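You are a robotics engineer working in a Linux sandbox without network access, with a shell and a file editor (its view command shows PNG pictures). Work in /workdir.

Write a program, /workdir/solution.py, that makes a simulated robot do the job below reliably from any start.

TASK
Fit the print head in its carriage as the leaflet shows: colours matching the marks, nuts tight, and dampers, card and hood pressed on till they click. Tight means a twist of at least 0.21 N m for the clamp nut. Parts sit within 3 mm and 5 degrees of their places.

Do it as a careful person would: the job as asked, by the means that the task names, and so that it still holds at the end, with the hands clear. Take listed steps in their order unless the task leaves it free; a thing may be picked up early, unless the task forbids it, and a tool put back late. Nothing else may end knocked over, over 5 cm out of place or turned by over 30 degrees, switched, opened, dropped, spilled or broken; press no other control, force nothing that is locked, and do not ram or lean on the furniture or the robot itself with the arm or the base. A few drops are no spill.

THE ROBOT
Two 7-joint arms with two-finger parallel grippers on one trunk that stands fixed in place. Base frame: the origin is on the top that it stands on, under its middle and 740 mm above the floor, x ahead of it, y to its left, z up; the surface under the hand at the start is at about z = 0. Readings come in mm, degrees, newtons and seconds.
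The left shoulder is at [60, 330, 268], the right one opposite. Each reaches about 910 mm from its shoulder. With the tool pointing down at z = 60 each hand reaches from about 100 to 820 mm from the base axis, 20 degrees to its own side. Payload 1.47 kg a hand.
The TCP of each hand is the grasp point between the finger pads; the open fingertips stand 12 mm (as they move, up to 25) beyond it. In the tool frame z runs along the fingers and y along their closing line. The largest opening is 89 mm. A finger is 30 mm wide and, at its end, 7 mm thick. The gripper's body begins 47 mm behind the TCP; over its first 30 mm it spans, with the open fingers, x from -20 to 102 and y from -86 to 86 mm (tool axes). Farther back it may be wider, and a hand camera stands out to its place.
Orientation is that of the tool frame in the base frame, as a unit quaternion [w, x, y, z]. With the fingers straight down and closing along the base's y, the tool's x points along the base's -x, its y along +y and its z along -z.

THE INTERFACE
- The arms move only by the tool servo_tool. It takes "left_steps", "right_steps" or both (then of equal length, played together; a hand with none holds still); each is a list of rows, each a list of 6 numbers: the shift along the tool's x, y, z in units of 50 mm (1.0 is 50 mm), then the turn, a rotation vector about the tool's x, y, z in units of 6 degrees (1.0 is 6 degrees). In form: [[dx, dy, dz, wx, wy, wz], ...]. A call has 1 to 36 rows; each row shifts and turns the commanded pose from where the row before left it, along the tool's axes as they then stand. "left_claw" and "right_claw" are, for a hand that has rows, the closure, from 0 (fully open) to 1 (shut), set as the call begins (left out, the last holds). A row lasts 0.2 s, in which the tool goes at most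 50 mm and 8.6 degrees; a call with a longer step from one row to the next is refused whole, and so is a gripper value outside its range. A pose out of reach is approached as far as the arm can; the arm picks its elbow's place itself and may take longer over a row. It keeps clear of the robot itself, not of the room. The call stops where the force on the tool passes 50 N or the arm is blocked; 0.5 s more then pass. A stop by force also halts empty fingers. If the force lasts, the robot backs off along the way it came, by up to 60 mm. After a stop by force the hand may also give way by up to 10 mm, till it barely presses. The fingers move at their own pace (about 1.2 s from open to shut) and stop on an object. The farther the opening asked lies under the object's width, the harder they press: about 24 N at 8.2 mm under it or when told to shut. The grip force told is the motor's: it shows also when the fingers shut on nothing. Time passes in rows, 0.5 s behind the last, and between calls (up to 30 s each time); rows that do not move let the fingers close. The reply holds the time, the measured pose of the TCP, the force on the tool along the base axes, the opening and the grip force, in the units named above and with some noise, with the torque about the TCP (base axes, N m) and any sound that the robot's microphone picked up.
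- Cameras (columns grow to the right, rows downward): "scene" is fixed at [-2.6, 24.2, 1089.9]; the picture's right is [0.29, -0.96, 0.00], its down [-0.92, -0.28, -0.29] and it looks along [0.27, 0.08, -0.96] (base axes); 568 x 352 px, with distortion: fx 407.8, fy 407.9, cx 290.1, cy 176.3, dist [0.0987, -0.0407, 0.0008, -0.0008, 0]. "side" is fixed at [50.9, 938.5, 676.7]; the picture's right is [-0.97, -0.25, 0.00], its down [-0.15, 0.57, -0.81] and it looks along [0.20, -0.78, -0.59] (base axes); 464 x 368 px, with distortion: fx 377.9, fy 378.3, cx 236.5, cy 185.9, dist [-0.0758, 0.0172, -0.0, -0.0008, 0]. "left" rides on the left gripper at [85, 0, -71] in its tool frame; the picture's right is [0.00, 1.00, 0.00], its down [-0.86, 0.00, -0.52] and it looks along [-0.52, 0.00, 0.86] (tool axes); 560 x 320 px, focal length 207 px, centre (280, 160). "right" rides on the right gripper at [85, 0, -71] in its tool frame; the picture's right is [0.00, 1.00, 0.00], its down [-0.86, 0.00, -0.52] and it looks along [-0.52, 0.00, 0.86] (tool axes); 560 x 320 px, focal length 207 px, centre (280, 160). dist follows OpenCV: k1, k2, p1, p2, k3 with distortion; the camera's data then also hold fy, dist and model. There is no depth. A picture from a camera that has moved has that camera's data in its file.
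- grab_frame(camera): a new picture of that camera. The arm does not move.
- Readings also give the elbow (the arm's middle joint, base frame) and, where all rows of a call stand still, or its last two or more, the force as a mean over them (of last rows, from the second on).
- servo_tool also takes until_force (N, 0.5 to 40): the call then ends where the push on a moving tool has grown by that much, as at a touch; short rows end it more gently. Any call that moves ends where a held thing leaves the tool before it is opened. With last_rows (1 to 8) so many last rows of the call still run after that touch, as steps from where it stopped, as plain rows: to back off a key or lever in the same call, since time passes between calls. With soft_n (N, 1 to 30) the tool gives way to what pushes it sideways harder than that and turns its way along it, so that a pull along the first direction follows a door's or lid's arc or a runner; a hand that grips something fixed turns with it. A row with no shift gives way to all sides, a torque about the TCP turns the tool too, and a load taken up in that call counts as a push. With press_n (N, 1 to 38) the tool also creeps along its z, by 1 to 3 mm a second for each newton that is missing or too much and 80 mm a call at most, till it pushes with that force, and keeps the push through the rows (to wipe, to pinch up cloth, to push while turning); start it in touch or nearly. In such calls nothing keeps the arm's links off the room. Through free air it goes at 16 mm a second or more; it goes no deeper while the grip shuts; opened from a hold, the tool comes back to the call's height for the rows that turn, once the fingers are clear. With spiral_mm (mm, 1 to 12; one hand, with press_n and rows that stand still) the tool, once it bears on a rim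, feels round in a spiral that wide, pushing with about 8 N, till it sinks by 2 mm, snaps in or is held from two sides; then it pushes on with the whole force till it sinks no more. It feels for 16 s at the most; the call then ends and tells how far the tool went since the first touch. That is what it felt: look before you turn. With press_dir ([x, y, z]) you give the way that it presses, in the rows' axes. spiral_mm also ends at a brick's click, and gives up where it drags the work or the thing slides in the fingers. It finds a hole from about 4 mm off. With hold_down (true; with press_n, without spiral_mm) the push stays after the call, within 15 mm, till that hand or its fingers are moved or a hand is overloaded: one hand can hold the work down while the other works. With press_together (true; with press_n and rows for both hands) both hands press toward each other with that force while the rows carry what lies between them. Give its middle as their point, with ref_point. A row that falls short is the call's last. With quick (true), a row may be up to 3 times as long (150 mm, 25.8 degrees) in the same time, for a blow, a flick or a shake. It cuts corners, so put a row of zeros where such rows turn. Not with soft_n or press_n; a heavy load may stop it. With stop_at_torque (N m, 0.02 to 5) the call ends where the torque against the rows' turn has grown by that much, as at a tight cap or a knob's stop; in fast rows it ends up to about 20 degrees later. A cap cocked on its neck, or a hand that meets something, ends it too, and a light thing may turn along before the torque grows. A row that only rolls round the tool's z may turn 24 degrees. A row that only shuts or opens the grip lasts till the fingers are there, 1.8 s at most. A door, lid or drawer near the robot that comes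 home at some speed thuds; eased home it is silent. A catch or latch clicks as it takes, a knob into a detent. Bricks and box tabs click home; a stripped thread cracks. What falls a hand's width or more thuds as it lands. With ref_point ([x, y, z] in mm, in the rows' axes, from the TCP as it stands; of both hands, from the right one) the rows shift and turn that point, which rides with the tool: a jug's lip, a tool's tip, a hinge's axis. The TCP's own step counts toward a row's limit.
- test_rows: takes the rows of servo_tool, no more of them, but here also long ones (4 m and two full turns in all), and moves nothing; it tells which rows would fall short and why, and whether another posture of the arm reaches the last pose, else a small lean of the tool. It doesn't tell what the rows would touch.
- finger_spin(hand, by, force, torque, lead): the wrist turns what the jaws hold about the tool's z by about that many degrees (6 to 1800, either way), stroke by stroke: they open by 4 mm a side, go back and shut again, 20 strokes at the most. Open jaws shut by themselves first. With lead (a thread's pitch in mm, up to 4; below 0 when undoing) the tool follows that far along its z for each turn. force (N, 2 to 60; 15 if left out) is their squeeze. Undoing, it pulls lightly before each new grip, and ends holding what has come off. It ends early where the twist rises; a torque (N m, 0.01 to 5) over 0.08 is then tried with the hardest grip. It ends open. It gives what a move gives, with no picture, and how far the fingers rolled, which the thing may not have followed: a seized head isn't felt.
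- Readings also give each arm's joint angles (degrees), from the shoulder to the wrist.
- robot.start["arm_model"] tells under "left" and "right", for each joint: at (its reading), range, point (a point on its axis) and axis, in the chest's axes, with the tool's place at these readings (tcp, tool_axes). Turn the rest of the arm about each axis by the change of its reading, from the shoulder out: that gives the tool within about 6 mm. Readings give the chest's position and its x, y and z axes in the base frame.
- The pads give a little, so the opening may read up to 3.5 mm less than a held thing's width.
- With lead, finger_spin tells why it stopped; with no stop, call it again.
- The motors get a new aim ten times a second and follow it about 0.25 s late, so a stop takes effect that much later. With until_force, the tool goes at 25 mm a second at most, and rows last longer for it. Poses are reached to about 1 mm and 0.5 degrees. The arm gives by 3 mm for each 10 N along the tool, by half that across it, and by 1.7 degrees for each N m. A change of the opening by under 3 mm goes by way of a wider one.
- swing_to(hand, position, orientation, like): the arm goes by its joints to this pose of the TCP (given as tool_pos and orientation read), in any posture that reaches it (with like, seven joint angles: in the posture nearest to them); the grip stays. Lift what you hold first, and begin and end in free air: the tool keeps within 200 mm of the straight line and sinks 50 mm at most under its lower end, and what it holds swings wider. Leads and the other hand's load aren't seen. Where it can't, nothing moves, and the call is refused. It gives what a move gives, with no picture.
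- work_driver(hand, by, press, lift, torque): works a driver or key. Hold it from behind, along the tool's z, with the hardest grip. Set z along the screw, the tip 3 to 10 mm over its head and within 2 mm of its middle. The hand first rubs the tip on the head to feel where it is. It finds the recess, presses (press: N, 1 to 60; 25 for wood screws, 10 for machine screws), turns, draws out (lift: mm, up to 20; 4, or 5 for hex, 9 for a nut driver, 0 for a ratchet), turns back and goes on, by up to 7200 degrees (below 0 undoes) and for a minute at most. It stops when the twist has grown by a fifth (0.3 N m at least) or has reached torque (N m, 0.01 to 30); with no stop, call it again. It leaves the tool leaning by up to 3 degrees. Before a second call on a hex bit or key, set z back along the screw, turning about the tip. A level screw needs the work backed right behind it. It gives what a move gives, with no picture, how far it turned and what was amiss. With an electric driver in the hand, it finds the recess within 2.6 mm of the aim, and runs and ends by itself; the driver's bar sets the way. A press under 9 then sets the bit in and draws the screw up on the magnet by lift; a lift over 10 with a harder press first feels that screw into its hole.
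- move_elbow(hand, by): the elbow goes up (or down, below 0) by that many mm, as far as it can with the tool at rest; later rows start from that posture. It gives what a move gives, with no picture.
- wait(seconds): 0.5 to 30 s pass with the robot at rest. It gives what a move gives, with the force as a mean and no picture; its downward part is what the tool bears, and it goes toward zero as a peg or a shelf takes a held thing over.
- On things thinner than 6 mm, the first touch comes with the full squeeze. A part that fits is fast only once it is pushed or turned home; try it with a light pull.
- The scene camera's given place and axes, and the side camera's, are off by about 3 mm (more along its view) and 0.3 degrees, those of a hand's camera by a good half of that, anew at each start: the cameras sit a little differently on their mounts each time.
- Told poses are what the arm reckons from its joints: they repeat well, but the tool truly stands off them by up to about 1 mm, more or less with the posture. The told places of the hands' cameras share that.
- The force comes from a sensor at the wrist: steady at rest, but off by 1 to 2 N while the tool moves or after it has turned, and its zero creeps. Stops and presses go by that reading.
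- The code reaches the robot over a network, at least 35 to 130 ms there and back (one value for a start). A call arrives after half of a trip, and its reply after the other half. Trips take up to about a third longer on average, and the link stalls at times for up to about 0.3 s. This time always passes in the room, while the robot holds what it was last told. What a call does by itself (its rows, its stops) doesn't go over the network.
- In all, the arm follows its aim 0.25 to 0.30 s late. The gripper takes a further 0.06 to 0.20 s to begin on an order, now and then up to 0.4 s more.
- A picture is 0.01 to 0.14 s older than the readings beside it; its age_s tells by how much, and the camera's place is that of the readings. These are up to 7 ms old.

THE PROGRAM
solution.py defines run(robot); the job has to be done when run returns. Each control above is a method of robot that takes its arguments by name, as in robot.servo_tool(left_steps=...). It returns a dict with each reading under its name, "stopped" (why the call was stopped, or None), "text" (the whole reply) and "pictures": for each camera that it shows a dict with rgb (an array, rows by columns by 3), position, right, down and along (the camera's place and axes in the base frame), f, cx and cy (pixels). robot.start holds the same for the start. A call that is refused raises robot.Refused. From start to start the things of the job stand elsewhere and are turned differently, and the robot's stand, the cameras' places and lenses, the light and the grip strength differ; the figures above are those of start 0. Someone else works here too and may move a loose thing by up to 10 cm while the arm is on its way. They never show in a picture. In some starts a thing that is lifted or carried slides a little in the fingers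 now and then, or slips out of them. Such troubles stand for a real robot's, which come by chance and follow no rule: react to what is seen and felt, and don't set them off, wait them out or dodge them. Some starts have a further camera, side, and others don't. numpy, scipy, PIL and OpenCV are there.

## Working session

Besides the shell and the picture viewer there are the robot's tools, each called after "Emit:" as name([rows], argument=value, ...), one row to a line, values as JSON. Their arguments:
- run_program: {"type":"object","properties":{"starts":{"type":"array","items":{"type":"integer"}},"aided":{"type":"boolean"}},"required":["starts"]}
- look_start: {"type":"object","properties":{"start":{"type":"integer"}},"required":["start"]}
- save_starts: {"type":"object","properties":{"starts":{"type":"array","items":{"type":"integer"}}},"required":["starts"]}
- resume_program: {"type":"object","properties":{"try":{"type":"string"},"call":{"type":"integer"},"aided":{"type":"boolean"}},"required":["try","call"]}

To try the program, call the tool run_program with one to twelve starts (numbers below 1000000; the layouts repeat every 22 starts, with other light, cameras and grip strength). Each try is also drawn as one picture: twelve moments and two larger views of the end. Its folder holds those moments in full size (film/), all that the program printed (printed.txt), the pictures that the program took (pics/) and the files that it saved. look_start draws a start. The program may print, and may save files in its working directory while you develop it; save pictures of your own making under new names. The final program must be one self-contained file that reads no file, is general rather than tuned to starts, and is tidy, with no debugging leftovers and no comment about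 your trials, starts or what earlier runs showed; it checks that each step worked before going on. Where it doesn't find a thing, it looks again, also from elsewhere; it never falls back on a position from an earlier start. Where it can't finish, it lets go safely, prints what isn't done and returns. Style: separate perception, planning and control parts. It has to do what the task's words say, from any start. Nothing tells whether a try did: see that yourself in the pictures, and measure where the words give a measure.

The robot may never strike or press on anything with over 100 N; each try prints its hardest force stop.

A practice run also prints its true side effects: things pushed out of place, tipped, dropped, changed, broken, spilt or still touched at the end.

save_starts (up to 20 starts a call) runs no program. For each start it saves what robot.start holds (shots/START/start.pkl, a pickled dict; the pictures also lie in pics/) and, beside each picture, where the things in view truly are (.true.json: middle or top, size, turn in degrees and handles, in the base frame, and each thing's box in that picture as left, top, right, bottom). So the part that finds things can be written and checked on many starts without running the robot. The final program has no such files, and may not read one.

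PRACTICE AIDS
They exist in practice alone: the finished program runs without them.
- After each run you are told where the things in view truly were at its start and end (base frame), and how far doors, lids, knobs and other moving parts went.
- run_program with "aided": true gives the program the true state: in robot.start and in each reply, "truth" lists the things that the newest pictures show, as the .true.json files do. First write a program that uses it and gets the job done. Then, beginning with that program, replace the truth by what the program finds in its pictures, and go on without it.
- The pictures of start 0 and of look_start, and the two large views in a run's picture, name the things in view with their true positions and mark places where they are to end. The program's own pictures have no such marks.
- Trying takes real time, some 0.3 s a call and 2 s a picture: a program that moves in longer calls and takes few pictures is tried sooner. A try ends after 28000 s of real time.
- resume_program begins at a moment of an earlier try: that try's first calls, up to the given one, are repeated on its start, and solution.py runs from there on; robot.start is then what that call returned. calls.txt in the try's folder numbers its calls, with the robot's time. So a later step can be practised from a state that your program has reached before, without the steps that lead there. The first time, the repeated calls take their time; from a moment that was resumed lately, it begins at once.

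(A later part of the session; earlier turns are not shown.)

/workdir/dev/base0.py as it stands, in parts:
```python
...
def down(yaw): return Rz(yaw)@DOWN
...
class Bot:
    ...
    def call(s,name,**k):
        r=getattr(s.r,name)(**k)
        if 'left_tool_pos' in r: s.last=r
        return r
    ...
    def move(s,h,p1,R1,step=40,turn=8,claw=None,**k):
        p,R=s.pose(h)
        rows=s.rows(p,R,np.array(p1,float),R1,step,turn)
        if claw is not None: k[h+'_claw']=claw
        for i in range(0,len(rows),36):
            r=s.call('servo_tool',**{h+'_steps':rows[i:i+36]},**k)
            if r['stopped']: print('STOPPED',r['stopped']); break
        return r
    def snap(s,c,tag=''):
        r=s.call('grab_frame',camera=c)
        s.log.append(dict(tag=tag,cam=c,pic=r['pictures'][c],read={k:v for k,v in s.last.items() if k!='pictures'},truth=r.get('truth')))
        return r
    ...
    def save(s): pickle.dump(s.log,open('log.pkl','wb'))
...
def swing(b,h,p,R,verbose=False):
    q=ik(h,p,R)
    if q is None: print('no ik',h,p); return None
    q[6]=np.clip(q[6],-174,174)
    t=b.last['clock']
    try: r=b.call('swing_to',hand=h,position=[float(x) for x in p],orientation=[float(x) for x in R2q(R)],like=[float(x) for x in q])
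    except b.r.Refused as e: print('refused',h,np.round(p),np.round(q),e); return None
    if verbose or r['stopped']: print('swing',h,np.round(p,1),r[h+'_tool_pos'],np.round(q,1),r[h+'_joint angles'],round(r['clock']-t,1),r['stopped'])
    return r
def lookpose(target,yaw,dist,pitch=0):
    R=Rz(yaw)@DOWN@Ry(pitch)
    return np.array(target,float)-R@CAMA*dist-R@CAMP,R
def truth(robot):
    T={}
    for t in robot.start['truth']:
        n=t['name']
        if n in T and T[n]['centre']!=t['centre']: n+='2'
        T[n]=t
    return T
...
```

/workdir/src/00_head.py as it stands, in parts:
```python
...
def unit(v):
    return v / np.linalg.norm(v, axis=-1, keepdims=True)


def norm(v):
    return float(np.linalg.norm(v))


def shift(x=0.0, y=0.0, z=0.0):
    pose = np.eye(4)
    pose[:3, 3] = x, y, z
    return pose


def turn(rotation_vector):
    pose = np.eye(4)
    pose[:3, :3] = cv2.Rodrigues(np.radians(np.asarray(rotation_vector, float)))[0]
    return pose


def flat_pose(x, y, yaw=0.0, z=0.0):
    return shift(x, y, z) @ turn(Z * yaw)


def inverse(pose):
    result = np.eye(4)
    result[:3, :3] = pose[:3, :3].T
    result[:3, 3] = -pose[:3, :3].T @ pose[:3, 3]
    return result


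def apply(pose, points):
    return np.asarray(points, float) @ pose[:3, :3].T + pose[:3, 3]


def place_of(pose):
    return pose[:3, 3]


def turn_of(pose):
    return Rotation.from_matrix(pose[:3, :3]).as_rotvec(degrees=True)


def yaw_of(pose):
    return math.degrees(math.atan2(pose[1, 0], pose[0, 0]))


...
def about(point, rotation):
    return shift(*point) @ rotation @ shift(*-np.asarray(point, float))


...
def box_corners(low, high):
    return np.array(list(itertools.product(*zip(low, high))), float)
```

```bash
cd /workdir && cat > src/10_shape.py <<'E'

# ======================================================================================
# Shapes
# ======================================================================================

Solid = namedtuple("Solid", "low high paint axis")


def block(size_x, size_y, bottom, top, paint, x=0.0, y=0.0, axis=None):
    return Solid((x - size_x / 2, y - size_y / 2, bottom), (x + size_x / 2, y + size_y / 2, top), paint, axis)


def rod(diameter, bottom, top, paint, x=0.0, y=0.0):
    return block(diameter, diameter, bottom, top, paint, x, y, axis=2)


def ring(outer, inner, bottom, top, paint):
    wall_x, wall_y = (outer[0] - inner[0]) / 2, (outer[1] - inner[1]) / 2
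    return [solid for side in (-1, 1) for solid in (
        block(outer[0], wall_y, bottom, top, paint, y=side * (outer[1] - wall_y) / 2),
        block(wall_x, outer[1], bottom, top, paint, x=side * (outer[0] - wall_x) / 2))]


# Colours of upward faces in a picture that is scaled so that the bench has its own colour.
PAINTS = {
    "bench": (190, 175, 148), "dark": (62, 62, 64), "black": (42, 41, 40), "steel": (185, 183, 178),
    "cream": (212, 205, 185), "grey": (140, 142, 145), "red": (178, 48, 35), "orange": (218, 115, 52),
    "cyan": (55, 150, 205), "magenta": (205, 70, 135), "yellow": (222, 190, 55), "white": (218, 215, 208),
    "green": (62, 135, 78), "brass": (175, 135, 45), "glass": (155, 150, 143), "slate": (108, 122, 135),
    "label": (185, 175, 152),
}
PAINT = {name: index for index, name in enumerate(PAINTS)}
PALETTE = np.array(list(PAINTS.values()), np.float32)


class Shape:
    """A rigid thing made of painted blocks and rods that are square to its own axes."""

    def __init__(self, solids):
        self.solids = solids
        self.lows = np.array([s.low for s in solids], float)
        self.highs = np.array([s.high for s in solids], float)
        self.paints = np.array([PAINT[s.paint] for s in solids])
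        self.low, self.high = self.lows.min(0), self.highs.max(0)
        self.middle = (self.low + self.high) / 2
        self.corners = box_corners(self.low, self.high)
        self.hulls = [self._hull(s) for s in solids]
        self.points = np.vstack(self.hulls)
        self._edges = {}

    @staticmethod
    def _circle(solid, count):
        """Unit vectors round a rod's axis, with that axis and the rod's radius."""
        a, b, axis = np.roll(np.eye(3), 2 - solid.axis, axis=0)
        angles = (np.arange(count)[:, None] + 0.5) * 2 * np.pi / count
        return a * np.cos(angles) + b * np.sin(angles), axis, a @ np.subtract(solid.high, solid.low) / 2

    @staticmethod
    def _ends(solid):
        ends = np.tile(np.add(solid.low, solid.high) / 2, (2, 1))
        ends[:, solid.axis] = solid.low[solid.axis], solid.high[solid.axis]
        return ends

    def _hull(self, solid):
        if solid.axis is None:
            return box_corners(solid.low, solid.high)
        spokes, _, radius = self._circle(solid, 16)
        return np.vstack([end + radius * spokes for end in self._ends(solid)])

    @staticmethod
    def _line(a, b, spacing):
        count = max(1, round(norm(b - a) / spacing))
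        return a + np.outer((np.arange(count) + 0.5) / count, b - a), np.tile(unit(b - a), (count, 1))

    def _fixed_edges(self, spacing):
        pieces = []
        for solid in self.solids:
            if solid.axis is None:
                corners = box_corners(solid.low, solid.high)
                pieces += [self._line(corners[i], corners[i | bit], spacing) for i in range(8) for bit in (1, 2, 4)
                           if not i & bit and norm(corners[i] - corners[i | bit]) > spacing]
            else:
                count = max(6, round(2 * np.pi * self._circle(solid, 1)[2] / spacing))
                spokes, axis, radius = self._circle(solid, count)
                pieces += [(end + radius * spokes, np.cross(axis, spokes)) for end in self._ends(solid)]
        return np.vstack([p for p, _ in pieces]), np.vstack([t for _, t in pieces])

    def edges(self, eye, spacing):
        """Points on all edges and outlines as seen from the eye, with the edges' directions."""
        if spacing not in self._edges:
            self._edges[spacing] = self._fixed_edges(spacing)
        pieces = [self._edges[spacing]]
        for solid in self.solids:
            if solid.axis is not None and solid.high[solid.axis] - solid.low[solid.axis] > spacing:
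                (a, b), (_, axis, radius) = self._ends(solid), self._circle(solid, 1)
                aside = np.cross(axis, eye - a)
                if norm(aside) > radius:
                    share = radius / norm(aside)
                    for sign in (-1, 1):
                        spoke = share * np.cross(unit(aside), axis) + sign * math.sqrt(1 - share ** 2) * unit(aside)
                        pieces.append(self._line(a + radius * spoke, b + radius * spoke, spacing))
        return np.vstack([p for p, _ in pieces]), np.vstack([t for _, t in pieces])

    def cast(self, eye, rays):
        """For each unit ray: the distance to the first opaque face, its paint and normal, and that to glass."""
        count = len(rays)
        depth, glass = np.full(count, np.inf), np.full(count, np.inf)
        paint, normal = np.zeros(count, int), np.zeros((count, 3))
        slopes = 1 / np.where(np.abs(rays) < 1e-9, 1e-9, rays)
        a, b = (self.low - eye) * slopes, (self.high - eye) * slopes
        near = np.flatnonzero(np.maximum(a, b).min(1) >= np.maximum(np.minimum(a, b).max(1), 0))
        rays, slopes = rays[near], slopes[near].T
        for solid, low, high, colour in zip(self.solids, self.lows, self.highs, self.paints) if len(near) else ():
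            a, b = (low - eye)[:, None] * slopes, (high - eye)[:, None] * slopes
            entries, leave = np.minimum(a, b), np.maximum(a, b).min(0)
            enter = entries.max(0)
            hit = np.flatnonzero((leave > enter) & (enter > 0))
            if not len(hit):
                continue
            enter, ray = enter[hit], rays[hit]
            face = -np.eye(3)[entries[:, hit].argmax(0)] * np.sign(ray)
            if solid.axis is not None:
                radial = 1 - np.eye(3)[solid.axis]
                offset, flat, radius = (eye - (low + high) / 2) * radial, ray * radial, (high - low) @ radial / 4
                square, half = np.maximum((flat * flat).sum(1), 1e-12), flat @ offset
                inside = half ** 2 - square * (offset @ offset - radius ** 2)
                root = np.sqrt(np.maximum(inside, 0))
                first, second = (-half - root) / square, (root - half) / square
                face = np.where((first > enter)[:, None], (offset + flat * first[:, None]) / radius, face)
                enter = np.maximum(first, enter)
                enter[(inside <= 0) | (enter >= np.minimum(second, leave[hit]))] = np.inf
            index = near[hit]
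            if colour == PAINT["glass"]:
                glass[index] = np.minimum(glass[index], enter)
            else:
                closer = enter < depth[index]
                depth[index[closer]], paint[index[closer]], normal[index[closer]] = enter[closer], colour, face[closer]
        return depth, paint, normal, glass

E
cat > src/20_view.py <<'E'

# ======================================================================================
# Perception
# ======================================================================================

Body = namedtuple("Body", "shape pose")
Sight = namedtuple("Sight", "depth colour paint normal owner glassy")


def bench_colour(rgb):
    """The colour of the commonest beige in a picture."""
    pixels = cv2.resize(rgb, None, fx=0.25, fy=0.25, interpolation=cv2.INTER_AREA).reshape(-1, 3).astype(np.float32)
    logs = np.log(pixels + 1)
    tint = np.column_stack([logs[:, 0] - logs[:, 1], logs[:, 2] - logs[:, 1]])
    wanted = np.log(PALETTE[0, [0, 2]] / PALETTE[0, 1])
    bright = (pixels[:, 1] > 0.55 * np.percentile(pixels[:, 1], 90)) & (pixels.max(1) < 253)
    chosen = bright
    for radius in (0.12, 0.06, 0.04, 0.03, 0.03):
        near = bright & (np.linalg.norm(tint - wanted, axis=1) < radius)
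        if near.sum() < 60:
            break
        chosen, wanted = near, np.median(tint[near], axis=0)
    level = np.percentile(pixels[chosen, 1], 65) if chosen.any() else PALETTE[0, 1]
    return (level * np.exp([wanted[0], 0, wanted[1]])).astype(np.float32)


class View:
    """A picture with its camera. The hand that carries the camera, if any, is in `hand`."""

    def __init__(self, picture, mount=np.eye(4), hand=None):
        self.told = np.eye(4)
        axes = np.column_stack([picture["right"], picture["down"], picture["along"]])
        self.told[:3, :3] = Rotation.from_matrix(axes).as_matrix()
        self.told[:3, 3] = picture["position"]
        self.pose = self.told @ mount
        self.hand = hand
        self.focal = np.array([picture["f"], picture.get("fy", picture["f"])])
        self.centre = np.array([picture["cx"], picture["cy"]]) - 0.5
        rgb = np.ascontiguousarray(picture["rgb"])
        if picture.get("dist") is not None:
            lens = np.array([[self.focal[0], 0, self.centre[0]], [0, self.focal[1], self.centre[1]], [0, 0, 1]])
            rgb = cv2.undistort(rgb, lens, np.asarray(picture["dist"], float))
        self.rgb = rgb.astype(np.float32) * (PALETTE[0] / bench_colour(rgb))
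        self.size = np.array(rgb.shape[1::-1])

    @property
    def eye(self):
        return place_of(self.pose)

    def project(self, points):
        local = apply(inverse(self.pose), points)
        return local[..., :2] / np.maximum(local[..., 2:], 1.0) * self.focal + self.centre

    def rays(self, pixels):
        flat = (np.asarray(pixels, float) - self.centre) / self.focal
        return unit(np.concatenate([flat, np.ones_like(flat[..., :1])], axis=-1)) @ self.pose[:3, :3].T

    def on_level(self, pixels, height):
        rays = self.rays(pixels)
        return self.eye + rays * (height - self.eye[2]) / np.minimum(rays[..., 2:], -1e-3)

    def shows(self, pixels, margin=0.0):
        return ((pixels >= margin) & (pixels <= self.size - 1 - margin)).all(-1)

    def sample(self, pixels, image=None):
        """Values at an array of pixel positions with two leading dimensions."""
        return cv2.remap(self.rgb if image is None else image, pixels.astype(np.float32), None,
                         cv2.INTER_LINEAR, borderMode=cv2.BORDER_REPLICATE)

    def expect(self, bodies, pixels):
        """What these pixels would show with these bodies on the bench; owner -1 is the bench."""
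        rays = self.rays(pixels)
        count = len(rays)
        depth, glass = np.full(count, 5000.0), np.full(count, np.inf)
        paint, normal = np.zeros(count, int), np.tile(Z, (count, 1))
        owner, glass_owner = np.full(count, -1), np.full(count, -1)
        for index, (shape, pose) in enumerate(list(bodies) + ([self.hand] if self.hand else [])):
            distance, colour, face, pane = shape.cast(apply(inverse(pose), self.eye), rays @ pose[:3, :3])
            closer = distance < depth
            depth[closer], paint[closer], owner[closer] = distance[closer], colour[closer], index
            normal[closer] = face[closer] @ pose[:3, :3].T
            glass_owner[pane < glass] = index
            glass = np.minimum(glass, pane)
        upward = np.clip(normal[:, 2:], -0.5, 1)
        colour = PALETTE[paint] * (np.array([0.7, 0.67, 0.62]) * (1 - upward) + upward)
        glassy = glass < depth
        colour[glassy] = 0.45 * colour[glassy] + 0.55 * PALETTE[PAINT["glass"]]
        owner[glassy] = glass_owner[glassy]
        return Sight(depth, colour, paint, normal, owner, glassy)


class Outline:
    """The edges of one body that a view should show, and where the picture has them."""

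    def __init__(self, view, body, others):
        self.view = view
        shape, pose = body
        eye = apply(inverse(pose), view.eye)
        pixel = norm(eye - shape.middle) / view.focal[0]
        points, tangents = shape.edges(eye, 2.0 ** round(math.log2(max(3 * pixel, norm(shape.high - shape.low) / 70))))
        self.points, self.tangents = points, tangents
        pixels, normals = self.project(pose)
        seen = view.shows(pixels, 3) & (apply(inverse(view.pose) @ pose, points)[:, 2] > 10)
        bodies = [body, *others]
        seen[seen] = view.expect(bodies, pixels[seen]).depth > np.linalg.norm(points[seen] - eye, axis=1) - 0.6
        pixels, normals = pixels[seen], normals[seen]
        before, after = view.expect(bodies, pixels - 0.6 * normals), view.expect(bodies, pixels + 0.6 * normals)
        step = after.colour - before.colour
        self.contrast = np.linalg.norm(step, axis=1)
        keep = (self.contrast > 14) & ((before.owner == 0) | (after.owner == 0))
        self.crease = ((before.paint == after.paint) & (before.glassy == after.glassy))[keep]
        self.glossy = (np.isin(before.paint, GLOSSY) | np.isin(after.paint, GLOSSY))[keep]
        self.points, self.tangents = points[seen][keep], tangents[seen][keep]
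        self.step, self.contrast = unit(step[keep]), self.contrast[keep]
        self.sides = np.stack([before.colour[keep], after.colour[keep]], axis=1)
        self.found, self.normals, self.weights = None, None, None

    def project(self, pose):
        pixels = self.view.project(apply(pose, self.points))
        along = self.view.project(apply(pose, self.points + 0.1 * self.tangents)) - pixels
        return pixels, unit(along[:, ::-1] * [1, -1] + 1e-12)

    def search(self, pose, reach):
        """Finds each edge within `reach` pixels of where this pose puts it."""
        pixels, self.normals = self.project(pose)
        offsets = np.arange(-reach - 1.5, reach + 1.6, 0.5)
        line = pixels[:, None] + offsets[:, None] * self.normals[:, None]
        along = self.normals[:, None, ::-1] * [1, -1]
        profile = sum(self.view.sample(line + k * along) for k in (-1, 0, 1)) / 3
        change = profile[:, 4:] + profile[:, 3:-1] - profile[:, 1:-3] - profile[:, :-4]
        right_way = np.einsum("nkc,nc->nk", change, self.step) / 1.5
        wrong_way = np.sqrt(np.maximum((change ** 2).sum(2) / 1.5 ** 2 - right_way ** 2, 0))
        offsets, middle = offsets[3:-3], right_way[:, 1:-1]
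        peak = (middle >= right_way[:, :-2]) & (middle > right_way[:, 2:])
        strength = np.clip((middle - 0.5 * wrong_way[:, 1:-1] - 3) / (0.4 * self.contrast[:, None] + 4), 0, 1.3) * peak
        strength /= np.maximum(1, middle / (2 * self.contrast[:, None] + 20)) ** 2
        best = (strength * np.exp(-0.5 * (offsets / reach) ** 2)).argmax(1)
        rows = np.arange(len(best))
        a, b, c = (right_way[rows, best + k] for k in range(3))
        fraction = np.clip(0.5 * (a - c) / np.minimum(a - 2 * b + c, -1e-6), -0.5, 0.5)
        self.found = pixels + (offsets[best] + 0.5 * fraction)[:, None] * self.normals
        self.weights = np.minimum(strength[rows, best], 1) * self.worth()

    def worth(self):
        return np.minimum(self.contrast / 60, 1) * np.where(self.crease | self.glossy, 0.4, 1)

    def errors(self, pose, camera=None):
        local = apply(inverse(self.view.pose if camera is None else camera) @ pose, self.points)
        pixels = local[:, :2] / np.maximum(local[:, 2:], 1.0) * self.view.focal + self.view.centre
        return ((pixels - self.found) * self.normals).sum(1)


GLOSSY = [PAINT["steel"], PAINT["brass"]]


def robust_solve(errors, weights, values, spreads, scale):
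    """Gauss-Newton with outliers weighted down; `spreads` is how far each value may be from zero."""
    for _ in range(3):
        error = errors(values)
        slopes = np.column_stack([(errors(values + 0.01 * step) - error) / 0.01 for step in np.eye(len(values))])
        weight = weights / (1 + (error / scale) ** 2) ** 2
        prior = 1 / np.asarray(spreads, float) ** 2
        values = values - np.linalg.solve(slopes.T @ (slopes * weight[:, None]) + np.diag(prior),
                                          slopes.T @ (weight * error) + prior * values)
    return values

E
cat > dev/meas.py <<'E'
import pickle,sys
for f in ('00_head','10_shape','20_view'): exec(open(f'/workdir/src/{f}.py').read())
np.set_printoptions(precision=2,suppress=True,linewidth=160)
INKS=("black","cyan","magenta","yellow","white")
def toolpose(rd,h):
    T=np.eye(4);q=rd[h+'_orientation'];T[:3,:3]=Rotation.from_quat([*q[1:],q[0]]).as_matrix();T[:3,3]=rd[h+'_tool_pos'];return T
def hand0(op): return Shape([block(34,16,-60,13,'black',y=s*(op/2+7)) for s in(-1,1)]+[block(36,60,-70,-25,'black',y=s*(op/2+30)) for s in(-1,1)])
def mkview(e,mount=np.eye(4)): return View(e['pic'],mount,Body(hand0(e['read'][e['cam']+'_opening']),toolpose(e['read'],e['cam'])))
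def carriage(p):
    return [block(p['pl'],p['pw'],0,p['ph'],'steel',y=p['py']),block(p['bl'],p['bw'],p['ph'],p['bh'],'dark',y=p['by']),
      *ring((p['ol'],p['ow']),(p['il'],p['iw']),p['bh'],p['wh'],'dark'),
      *[s for k in(-1,1) for s in(rod(p['pd'],p['bh'],p['pz'],'dark',x=k*p['sx']),rod(p['sd'],p['pz'],p['sz'],'steel',x=k*p['sx']),rod(p['nd'],p['bh'],p['nz'],'brass',x=k*p['nx'],y=p['ny']))],
      block(p['kl'],p['kw'],p['bh'],p['bh']+.2,'cream',y=p['ky']),
      *[block(p['ml'],p['mw'],p['bh'],p['bh']+.2,c,x=(i-2)*p['mp'],y=p['my']) for i,c in enumerate(INKS) if i]]
def draw(view,outs,poses,sc=3,box=None):
    im=cv2.resize(np.clip(view.rgb,0,255).astype(np.uint8)[:,:,::-1],None,fx=sc,fy=sc,interpolation=cv2.INTER_CUBIC); al=[]
    for o,P in zip(outs,poses):
        px,n=o.project(P); al.append(px)
        for a,w in zip(px,o.weights if o.weights is not None else np.ones(len(px))): cv2.circle(im,tuple(np.round(((a+.5)*sc-.5)*16).astype(int).tolist()),16,(0,255,0) if w>.1 else (0,0,255),-1,cv2.LINE_AA,4)
    if box:
        c=((np.vstack(al).min(0)+np.vstack(al).max(0))/2*sc); im=cv2.getRectSubPix(im,box,(float(c[0]),float(c[1])))
    return im[::-1,::-1]
def D6(v): return shift(*v[:3])@turn(v[3:6])
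def measure(entries,fn,p,pose,mount,free_mount,fixed=(),others=(),reaches=(8,6,4,3,2,2),zs=0.3):
    names=[k for k in p if k not in fixed]
    for reach in reaches:
        sh=Shape(fn(p)); outs=[Outline(mkview(e,mount),Body(sh,pose),others) for e in entries]; outs=[o for o in outs if len(o.points)>3]
        B=[]
        for o in outs:
            o.search(pose,reach)
            d=np.abs(o.points[:,None]-(sh.lows+sh.highs)/2)-(sh.highs-sh.lows)/2
            isrod=np.array([s.axis is not None for s in sh.solids])
            sc=np.where(d.max(2)<1e-6,(np.abs(d)<1e-6).sum(2)+1.5*isrod,-1); idx=sc.argmax(1)
            fr=(o.points-sh.lows[idx])/(sh.highs-sh.lows)[idx]; b=[]
            for k in names:
                s2=fn({**p,k:p[k]+1}); lo=np.array([s.low for s in s2])[idx];hi=np.array([s.high for s in s2])[idx]; b.append(lo+fr*(hi-lo)-o.points)
            B.append((o.points.copy(),np.array(b).reshape(len(names),len(idx),3)))
        def P(v): return shift(*v[:3])@about(place_of(pose),turn(Z*v[3]))@pose
        def err(v):
            r=[]
            for o,(p0,b) in zip(outs,B):
                o.points=p0+np.tensordot(v[10:],b,1); r.append(o.errors(P(v),o.view.told@mount@D6(v[4:10])))
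            return np.concatenate(r)
        w=np.concatenate([o.weights for o in outs])
        v=robust_solve(err,w,np.zeros(10+len(names)),[10,10,zs,10]+([2,2,2,.3,.3,.3] if free_mount else [1e-4]*6)+[1]*len(names),max(.7,reach/2.5))
        e=err(v); pose=P(v);mount=mount@D6(v[4:10]); p={**p,**{k:p[k]+x for k,x in zip(names,v[10:])}}
    print('med err',np.median(np.abs(e[w>.2])).round(2),'pose',place_of(pose),round(yaw_of(pose),2),'mount',place_of(mount),turn_of(mount)); print({k:round(float(x),1) for k,x in p.items()})
    return p,pose,mount,outs
def grid(ims,cols,name='v/m.png'):
    ims=list(ims)
    while len(ims)%cols: ims.append(ims[0]*0)
    cv2.imwrite(name,np.vstack([np.hstack(ims[i:i+cols]) for i in range(0,len(ims),cols)]))
E
cat > /tmp/t.py <<'E'
exec(open('dev/meas.py').read())
L=pickle.load(open('runs/004_start0/log.pkl','rb'));L3=pickle.load(open('runs/003_start0/log.pkl','rb'))
p=dict(pl=240,pw=126,ph=4,py=15,bl=210,bw=114,by=15,bh=18,ol=141,ow=53,il=134,iw=46,wh=26,pd=20,pz=40,sx=84,sd=7,sz=56,nd=3,nz=24,nx=14,ny=57,kl=56,kw=20,ky=57,ml=15,mw=10,mp=21.5,my=-34)
E=L3[7:11]+L[8:24]
p0,pose,mount,outs=measure(E,carriage,p,flat_pose(340,218,-90),np.eye(4),True,fixed=list(p),zs=1e-4,reaches=(10,8))
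p,pose,mount,outs=measure(E,carriage,p,pose,mount,True,zs=1e-4,reaches=(8,8,6,6,4,4,3,2,2))
pickle.dump((p,pose,mount),open('/tmp/car.pkl','wb'))
grid([draw(outs[i].view,[outs[i]],[pose],2.5,(950,480)) for i in (0,8,9,10)],2)
E
time python3 /tmp/t.py
```

```text
med err 1.08 pose [341.05 218.52  -0.  ] -89.77 mount [ 1.53  0.85 -3.48] [ 0.13  0.01 -0.21]
{'pl': 240.0, 'pw': 126.0, 'ph': 4.0, 'py': 15.0, 'bl': 210.0, 'bw': 114.0, 'by': 15.0, 'bh': 18.0, 'ol': 141.0, 'ow': 53.0, 'il': 134.0, 'iw': 46.0, 'wh': 26.0, 'pd': 20.0, 'pz': 40.0, 'sx': 84.0, 'sd': 7.0, 'sz': 56.0, 'nd': 3.0, 'nz': 24.0, 'nx': 14.0, 'ny': 57.0, 'kl': 56.0, 'kw': 20.0, 'ky': 57.0, 'ml': 15.0, 'mw': 10.0, 'mp': 21.5, 'my': -34.0}
med err 0.25 pose [340.65 218.86  -0.  ] -89.86 mount [ 1.23 -0.33 -2.7 ] [ 0.16  0.09 -0.02]
{'pl': 248.6, 'pw': 128.4, 'ph': 3.5, 'py': 14.9, 'bl': 207.4, 'bw': 114.3, 'by': 15.8, 'bh': 15.4, 'ol': 143.1, 'ow': 54.7, 'il': 136.0, 'iw': 48.5, 'wh': 24.6, 'pd': 21.5, 'pz': 39.6, 'sx': 84.8, 'sd': 5.9, 'sz': 56.8, 'nd': 3.6, 'nz': 21.5, 'nx': 14.0, 'ny': 57.8, 'kl': 54.6, 'kw': 18.6, 'ky': 57.8, 'ml': 16.2, 'mw': 9.9, 'mp': 22.0, 'my': -34.9}
real	0m6.460s
user	0m8.019s
sys	0m0.260s
```

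View /workdir/v/m.png

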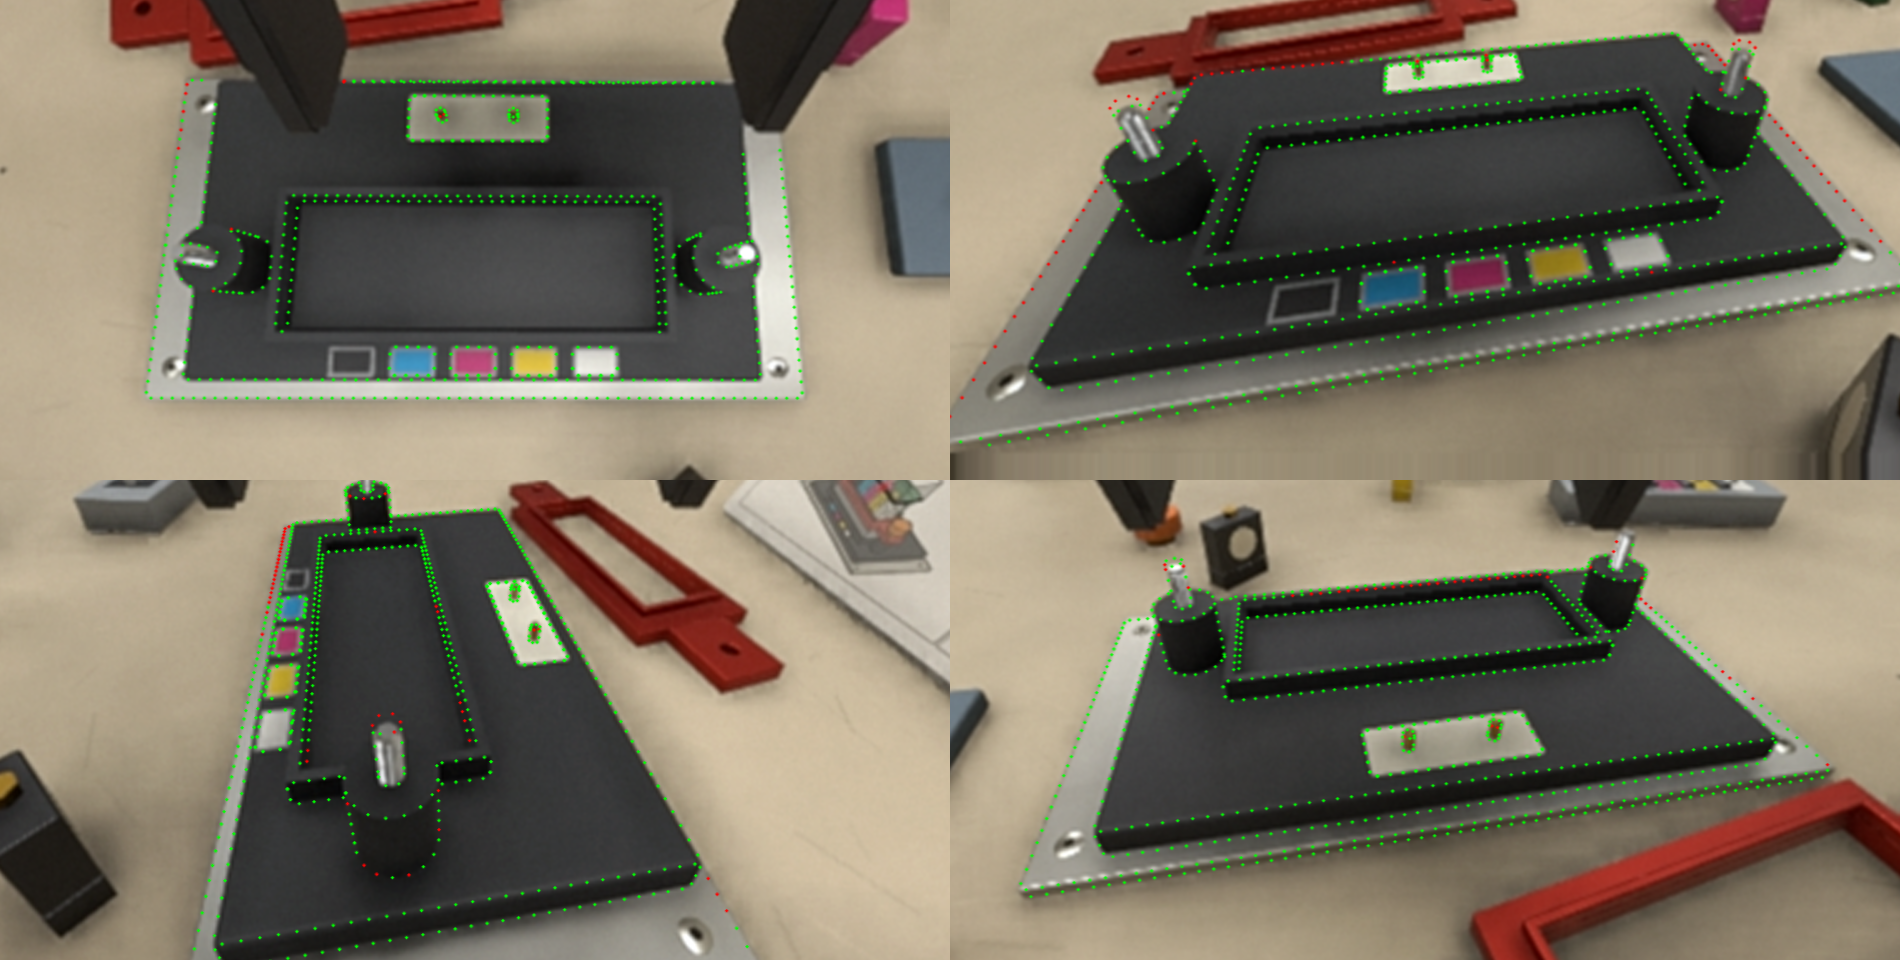

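```bash
cd /workdir && cat > /tmp/t.py <<'E'
exec(open('dev/meas.py').read())
L=pickle.load(open('runs/004_start0/log.pkl','rb'));L3=pickle.load(open('runs/003_start0/log.pkl','rb'))
pc,cpose,mount=pickle.load(open('/tmp/car.pkl','rb')); car=[Body(Shape(carriage(pc)),cpose)]
ims=[]
def go(name,E,fn,p,pose,mount,fm,show,sc,**k):
    print(name)
    p,pose,m,outs=measure([L[i] for i in E],fn,p,pose,mount,fm,others=car,reaches=(6,6,4,4,3,3,2,2),**k)
    for i in show: ims.append(draw(outs[i].view,[outs[i]],[pose],sc,(620,330)))
    return m
def frame(p): return [*ring((p['l'],p['w']),(p['il'],p['iw']),0,p['h'],'red'),*ring((p['ll'],p['lw']),(p['il'],p['iw']),p['h'],p['lh'],'red'),
   *[block((p['L']-p['l'])/2,p['ew'],0,p['eh'],'red',x=k*(p['L']+p['l'])/4) for k in(-1,1)],*[rod(p['hd'],p['eh']-1,p['eh']+.1,'black',x=k*p['hx']) for k in(-1,1)]]
go('frame',[24,25,26,27,20,21,22,23,19,17,15,14,12,13,8,9,7],frame,dict(l=134,w=56,il=108,iw=36,h=10,ll=116,lw=43,lh=13,L=198,ew=28,eh=6,hd=7,hx=85),flat_pose(463,281,-81),mount,False,[1,4],1.9)
def hood(p): return [*ring((p['l'],p['w']),(p['il'],p['iw']),0,p['h'],'black'),block(p['gl'],p['gw'],p['h'],p['gh'],'glass')]
go('hood',range(8),hood,dict(l=121,w=49,il=115,iw=43,h=5,gl=120,gw=48,gh=38),flat_pose(389,517,92),mount,False,[1,5],2.5)
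def damper(c): return lambda p:[block(p['t'],p['w'],p['f'],p['h'],c),block(p['ft'],p['fw'],0,p['f'],c),rod(p['cd'],p['h'],p['ch'],'brass'),block(p['t']+.3,p['wd'],p['wz']-p['wd']/2,p['wz']+p['wd']/2,'label',axis=0)]
dp=dict(t=14,w=30,h=36,f=8,ft=14,fw=30,cd=8,ch=40,wd=18,wz=22)
go('black',[28,29,30,31,18,23,13,11,15,19],damper('black'),dp,flat_pose(252,146,-139),mount,False,[4],5)
def head(p): return [block(p['l'],p['w'],0,p['h'],'grey'),*[s for i,c in enumerate(INKS) for s in(block(p['tl'],p['tw'],p['h'],p['h']+.2,c,x=(i-2)*p['p']),rod(p['pd'],p['h'],p['ph'],'steel',x=(i-2)*p['p']))],*[block(p['rl'],p['rw'],p['h'],p['rh'],'grey',x=(i-1.5)*p['p']) for i in range(4)]]
go('head',[2,17,18,21,1,6,9,5],head,dict(l=132,w=44,h=24,tl=14,tw=28,p=22,pd=5,ph=33,rl=4,rw=26,rh=28),flat_pose(212,418,77),mount,False,[0,1],3)
mr=go('white',range(36,44),damper('white'),dp,flat_pose(434,-251,48),np.eye(4),True,[4],5)
mr=go('peg',[59,60,61,62,45,46,47],lambda p:[block(p['l'],p['w'],0,p['h'],'slate'),*[rod(p['d'],p['h'],p['ph'],'slate',x=(i-2)*p['p']) for i in range(5)]],dict(l=220,w=56,h=10,d=4,ph=16,p=42),flat_pose(365,-55,-90),mr,True,[0],1.6)
def card(p): return [block(p['bl'],p['bw'],0,p['bh'],'green'),block(p['ml'],p['mw'],p['bh'],p['tz'],'green'),block(p['tl'],p['tw'],p['tz'],p['th'],'green'),*[block(p['cl'],p['cw'],p['c0'],p['c1'],'black',x=k*p['cx']) for k in(-1,0,1)]]
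cp=dict(bl=50,bw=14,bh=9,ml=46,mw=3,tz=32,tl=50,tw=11,th=46,cl=10,cw=5,c0=14,c1=26,cx=14)
go('card',[44,45,46,47,55,56,57,58,59,60,62],card,cp,flat_pose(470,-19,8),mr,False,[1,8],4)
go('cardL',[20,8,12,16,23],card,cp,flat_pose(470,-19,8),mount,False,[0,2],3.5)
go('nut',range(48,55),lambda p:[rod(p['hd'],0,p['hz'],'orange'),rod(p['d'],p['hz'],p['h'],'orange')],dict(hd=16,hz=6,d=27,h=20),flat_pose(197,96,0),mr,False,[0,4],6)
grid(ims,3)
E
time python3 /tmp/t.py
```

```text
frame
med err 0.28 pose [463.61 280.01   0.14] -80.86 mount [ 1.23 -0.33 -2.7 ] [ 0.16  0.09 -0.02]
{'l': 131.4, 'w': 55.8, 'il': 108.3, 'iw': 36.3, 'h': 6.7, 'll': 113.1, 'lw': 41.3, 'lh': 11.6, 'L': 197.3, 'ew': 27.6, 'eh': 6.8, 'hd': 6.7, 'hx': 84.9}
hood
med err 0.21 pose [389.56 515.7    0.77] 91.99 mount [ 1.23 -0.33 -2.7 ] [ 0.16  0.09 -0.02]
{'l': 120.8, 'w': 49.1, 'il': 115.0, 'iw': 42.8, 'h': 7.0, 'gl': 120.7, 'gw': 48.9, 'gh': 37.3}
black
med err 0.28 pose [252.24 145.     0.07] -138.19 mount [ 1.23 -0.33 -2.7 ] [ 0.16  0.09 -0.02]
{'t': 13.4, 'w': 28.9, 'h': 34.9, 'f': 8.5, 'ft': 13.5, 'fw': 29.2, 'cd': 7.4, 'ch': 39.4, 'wd': 16.6, 'wz': 22.2}
head
med err 0.35 pose [212.38 416.78   2.22] 77.15 mount [ 1.23 -0.33 -2.7 ] [ 0.16  0.09 -0.02]
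{'l': 131.6, 'w': 42.8, 'h': 21.1, 'tl': 13.0, 'tw': 28.1, 'p': 21.9, 'pd': 4.0, 'ph': 29.7, 'rl': 2.7, 'rw': 28.2, 'rh': 25.6}
white
med err 0.2 pose [ 433.41 -251.55    0.36] 48.2 mount [0.89 1.64 1.42] [ 0.35  0.11 -0.2 ]
{'t': 13.5, 'w': 29.3, 'h': 35.3, 'f': 9.0, 'ft': 14.1, 'fw': 29.6, 'cd': 6.9, 'ch': 39.5, 'wd': 15.9, 'wz': 22.5}
peg
med err 0.16 pose [365.21 -55.53   0.03] -90.19 mount [1.27 0.47 1.56] [ 0.08 -0.04  0.02]
{'l': 219.2, 'w': 55.6, 'h': 7.7, 'd': 3.6, 'ph': 15.3, 'p': 42.1}
card
med err 0.26 pose [469.88 -19.51  -0.86] 8.35 mount [1.27 0.47 1.56] [ 0.08 -0.04  0.02]
{'bl': 49.2, 'bw': 13.6, 'bh': 10.9, 'ml': 50.0, 'mw': 0.1, 'tz': 29.7, 'tl': 48.8, 'tw': 11.2, 'th': 45.2, 'cl': 9.7, 'cw': 4.1, 'c0': 16.0, 'c1': 25.3, 'cx': 15.0}
cardL
med err 0.18 pose [470.4  -18.75   0.74] 8.69 mount [ 1.23 -0.33 -2.7 ] [ 0.16  0.09 -0.02]
{'bl': 48.8, 'bw': 14.6, 'bh': 9.5, 'ml': 49.2, 'mw': 0.0, 'tz': 29.5, 'tl': 48.1, 'tw': 11.9, 'th': 44.4, 'cl': 14.6, 'cw': 1.5, 'c0': 14.7, 'c1': 27.4, 'cx': 17.2}
nut
med err 0.4 pose [197.43  95.42  -0.49] 0.61 mount [1.27 0.47 1.56] [ 0.08 -0.04  0.02]
{'hd': 17.8, 'hz': 5.4, 'd': 27.6, 'h': 18.4}
real	0m8.970s
user	0m12.055s
sys	0m0.252s
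```

View /workdir/v/m.png

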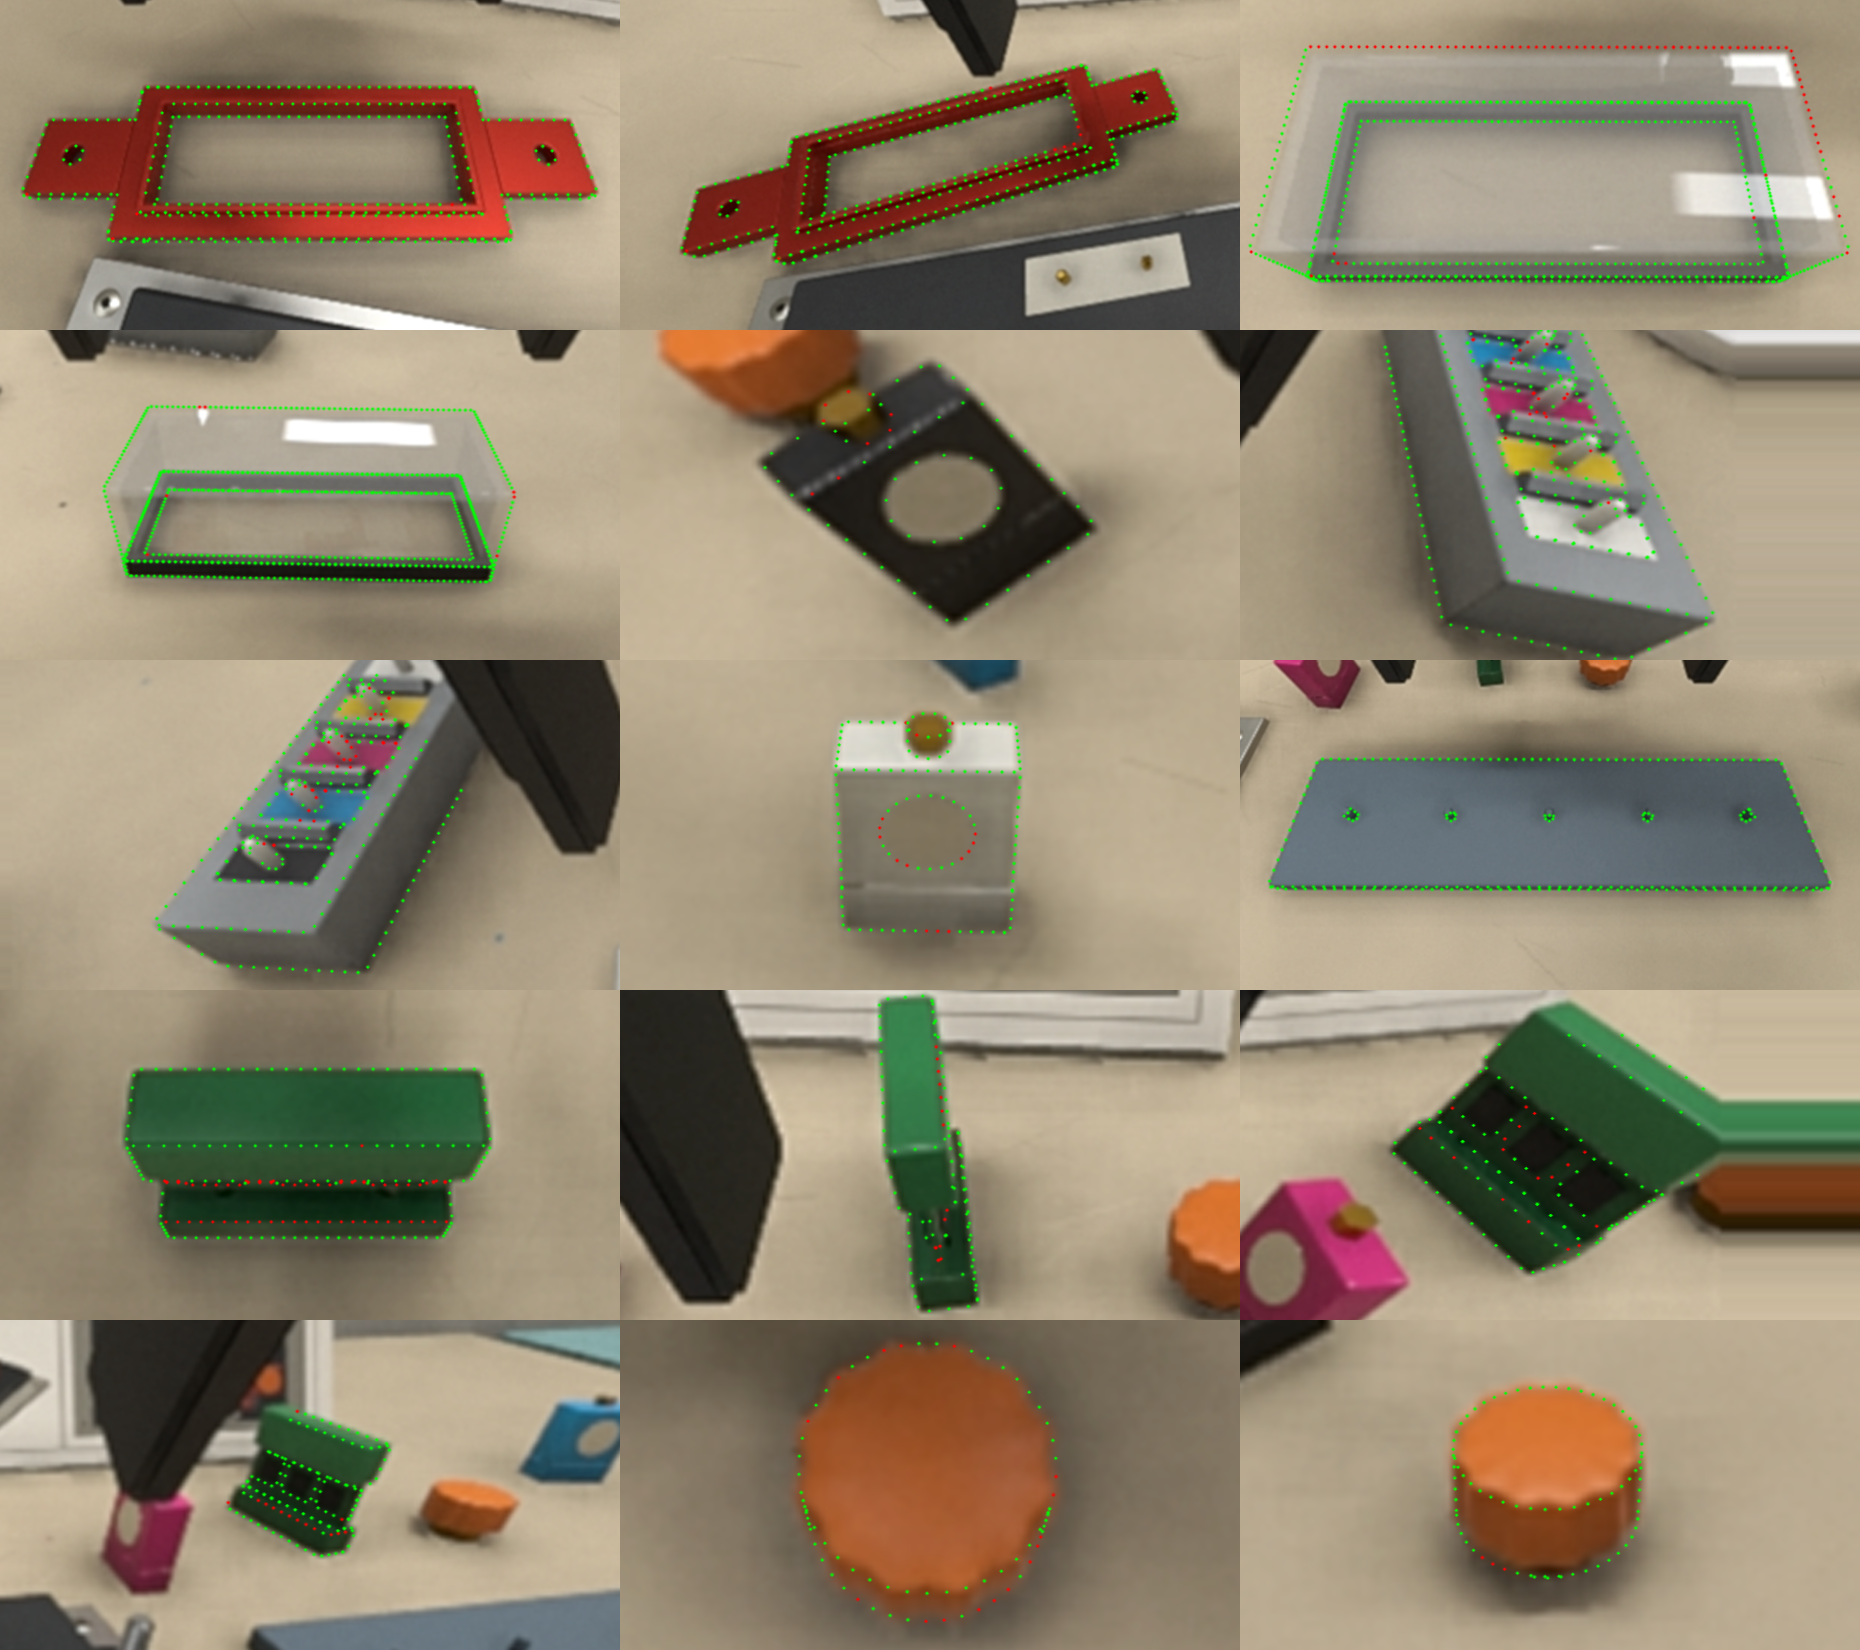

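```bash
cd /workdir && cat > dev/e3.py <<'E'
def tip(op): return 12-42.04+math.sqrt(55**2-((op-17.9)/2)**2)
def show(b,h,r,tag):
    extra=[l for l in r['text'].split('\n') if not l.startswith(('left_','right_','chest','clock','left joints','right joints'))]
    print(f"{tag} t={r['clock']} p={r[h+'_tool_pos']} F={r[h+'_ft_force']} M={r[h+'_moment']} op={r[h+'_opening']} g={r[h+'_gripper_force']}",r['stopped'],extra)
def tr(b,name,near=None):
    r=b.r.grab_frame(camera='scene'); r2=b.r.grab_frame(camera='left'); r3=b.r.grab_frame(camera='right')
    c=[t for x in (r,r2,r3) for t in x['truth'] if t['name']==name]
    if near is not None: c.sort(key=lambda t:np.linalg.norm(np.array(t['centre'][:2])-near[:2]))
    return c[0]
def go(b,h,p,R,**k):
    r=b.move(h,p,R,**k); r=b.call('wait',seconds=.5)
    for i in range(2):
        r=b.move(h,p,R); 
        print('   err',b.pose(h)[0]-p, Rot.from_matrix(b.pose(h)[1]@R.T).as_rotvec(degrees=True))
    return r
def claw(b,h,op): return b.call('servo_tool',**{h+'_steps':[[0]*6],h+'_claw':float(np.clip(1-op/88.9,0,1))})
def pick(b,h,c,yaw,w,tipz):
    R=down(yaw); swing(b,h,[c[0],c[1],150],R); claw(b,h,w+16)
    go(b,h,[c[0],c[1],tipz+tip(w)],R); r=claw(b,h,0); show(b,h,r,'grip'); b.snap(h,'grip')
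    z=b.pose(h)[0][2]
    r=b.move(h,[c[0],c[1],170],R); show(b,h,r,'lift'); b.snap(h,'lift')
    return z
CAR=np.array([340.3,219.6])
def run(robot):
    b=Bot(robot); T=truth(robot)
    swing(b,'left',[350,100,150],down(0))
    for yaw,op in ((0,88),(90,88),(90,30)):
        swing(b,'left',[350,100,150],down(yaw)); claw(b,'left',op)
        p,R=lookpose([350,100,230],90,330,-50); swing(b,'right',p,R,1); b.snap('right','hand')
    swing(b,'right',[250,-520,300],down(135))
    h='left'
    t=tr(b,'print head'); print(t)
    z=pick(b,h,t['centre'],t['yaw'],44,12)
    R=down(-90); swing(b,h,[*CAR,150],R); go(b,h,[*CAR,z+16+16],R); b.snap(h,'hover')
    r=b.move(h,[*CAR,z+16-4],R,step=3,until_force=6); show(b,h,r,f'head down {z+16}')
    claw(b,h,56); b.move(h,[*CAR,150],R); b.snap(h,'after'); print(tr(b,'print head'))
    t=tr(b,'clamp frame'); print(t)
    z=pick(b,h,t['centre'],t['yaw'],56,1.5)
    swing(b,h,[*CAR,150],R); go(b,h,[*CAR,z+40+22],R); b.snap(h,'hover')
    r=b.move(h,[*CAR,z+40-4],R,step=3,until_force=6); show(b,h,r,f'frame down {z+40}')
    r=b.call('servo_tool',left_steps=[[0]*6]*3,press_n=10,spiral_mm=3); show(b,h,r,'spiral')
    claw(b,h,70); b.move(h,[*CAR,150],R); b.snap(h,'after'); print(tr(b,'clamp frame'))
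    b.save()
E
cat dev/base0.py dev/e3.py > solution.py
cat > /tmp/t.py <<'E'
exec(open('dev/meas.py').read())
pc,cpose,mount=pickle.load(open('/tmp/car.pkl','rb'))
s=pickle.load(open('shots/3/start.pkl','rb'))
E=[dict(pic=s['pictures'][c],read=s,cam=c) for c in ('left','right')]
v=View(s['pictures']['scene']); print(v.on_level(np.array([[224,513-352],[294,526-352]]),50))
E
python3 /tmp/t.py
```

```text
[[324.09 294.61  50.  ]
 [336.28 129.14  50.  ]]
```

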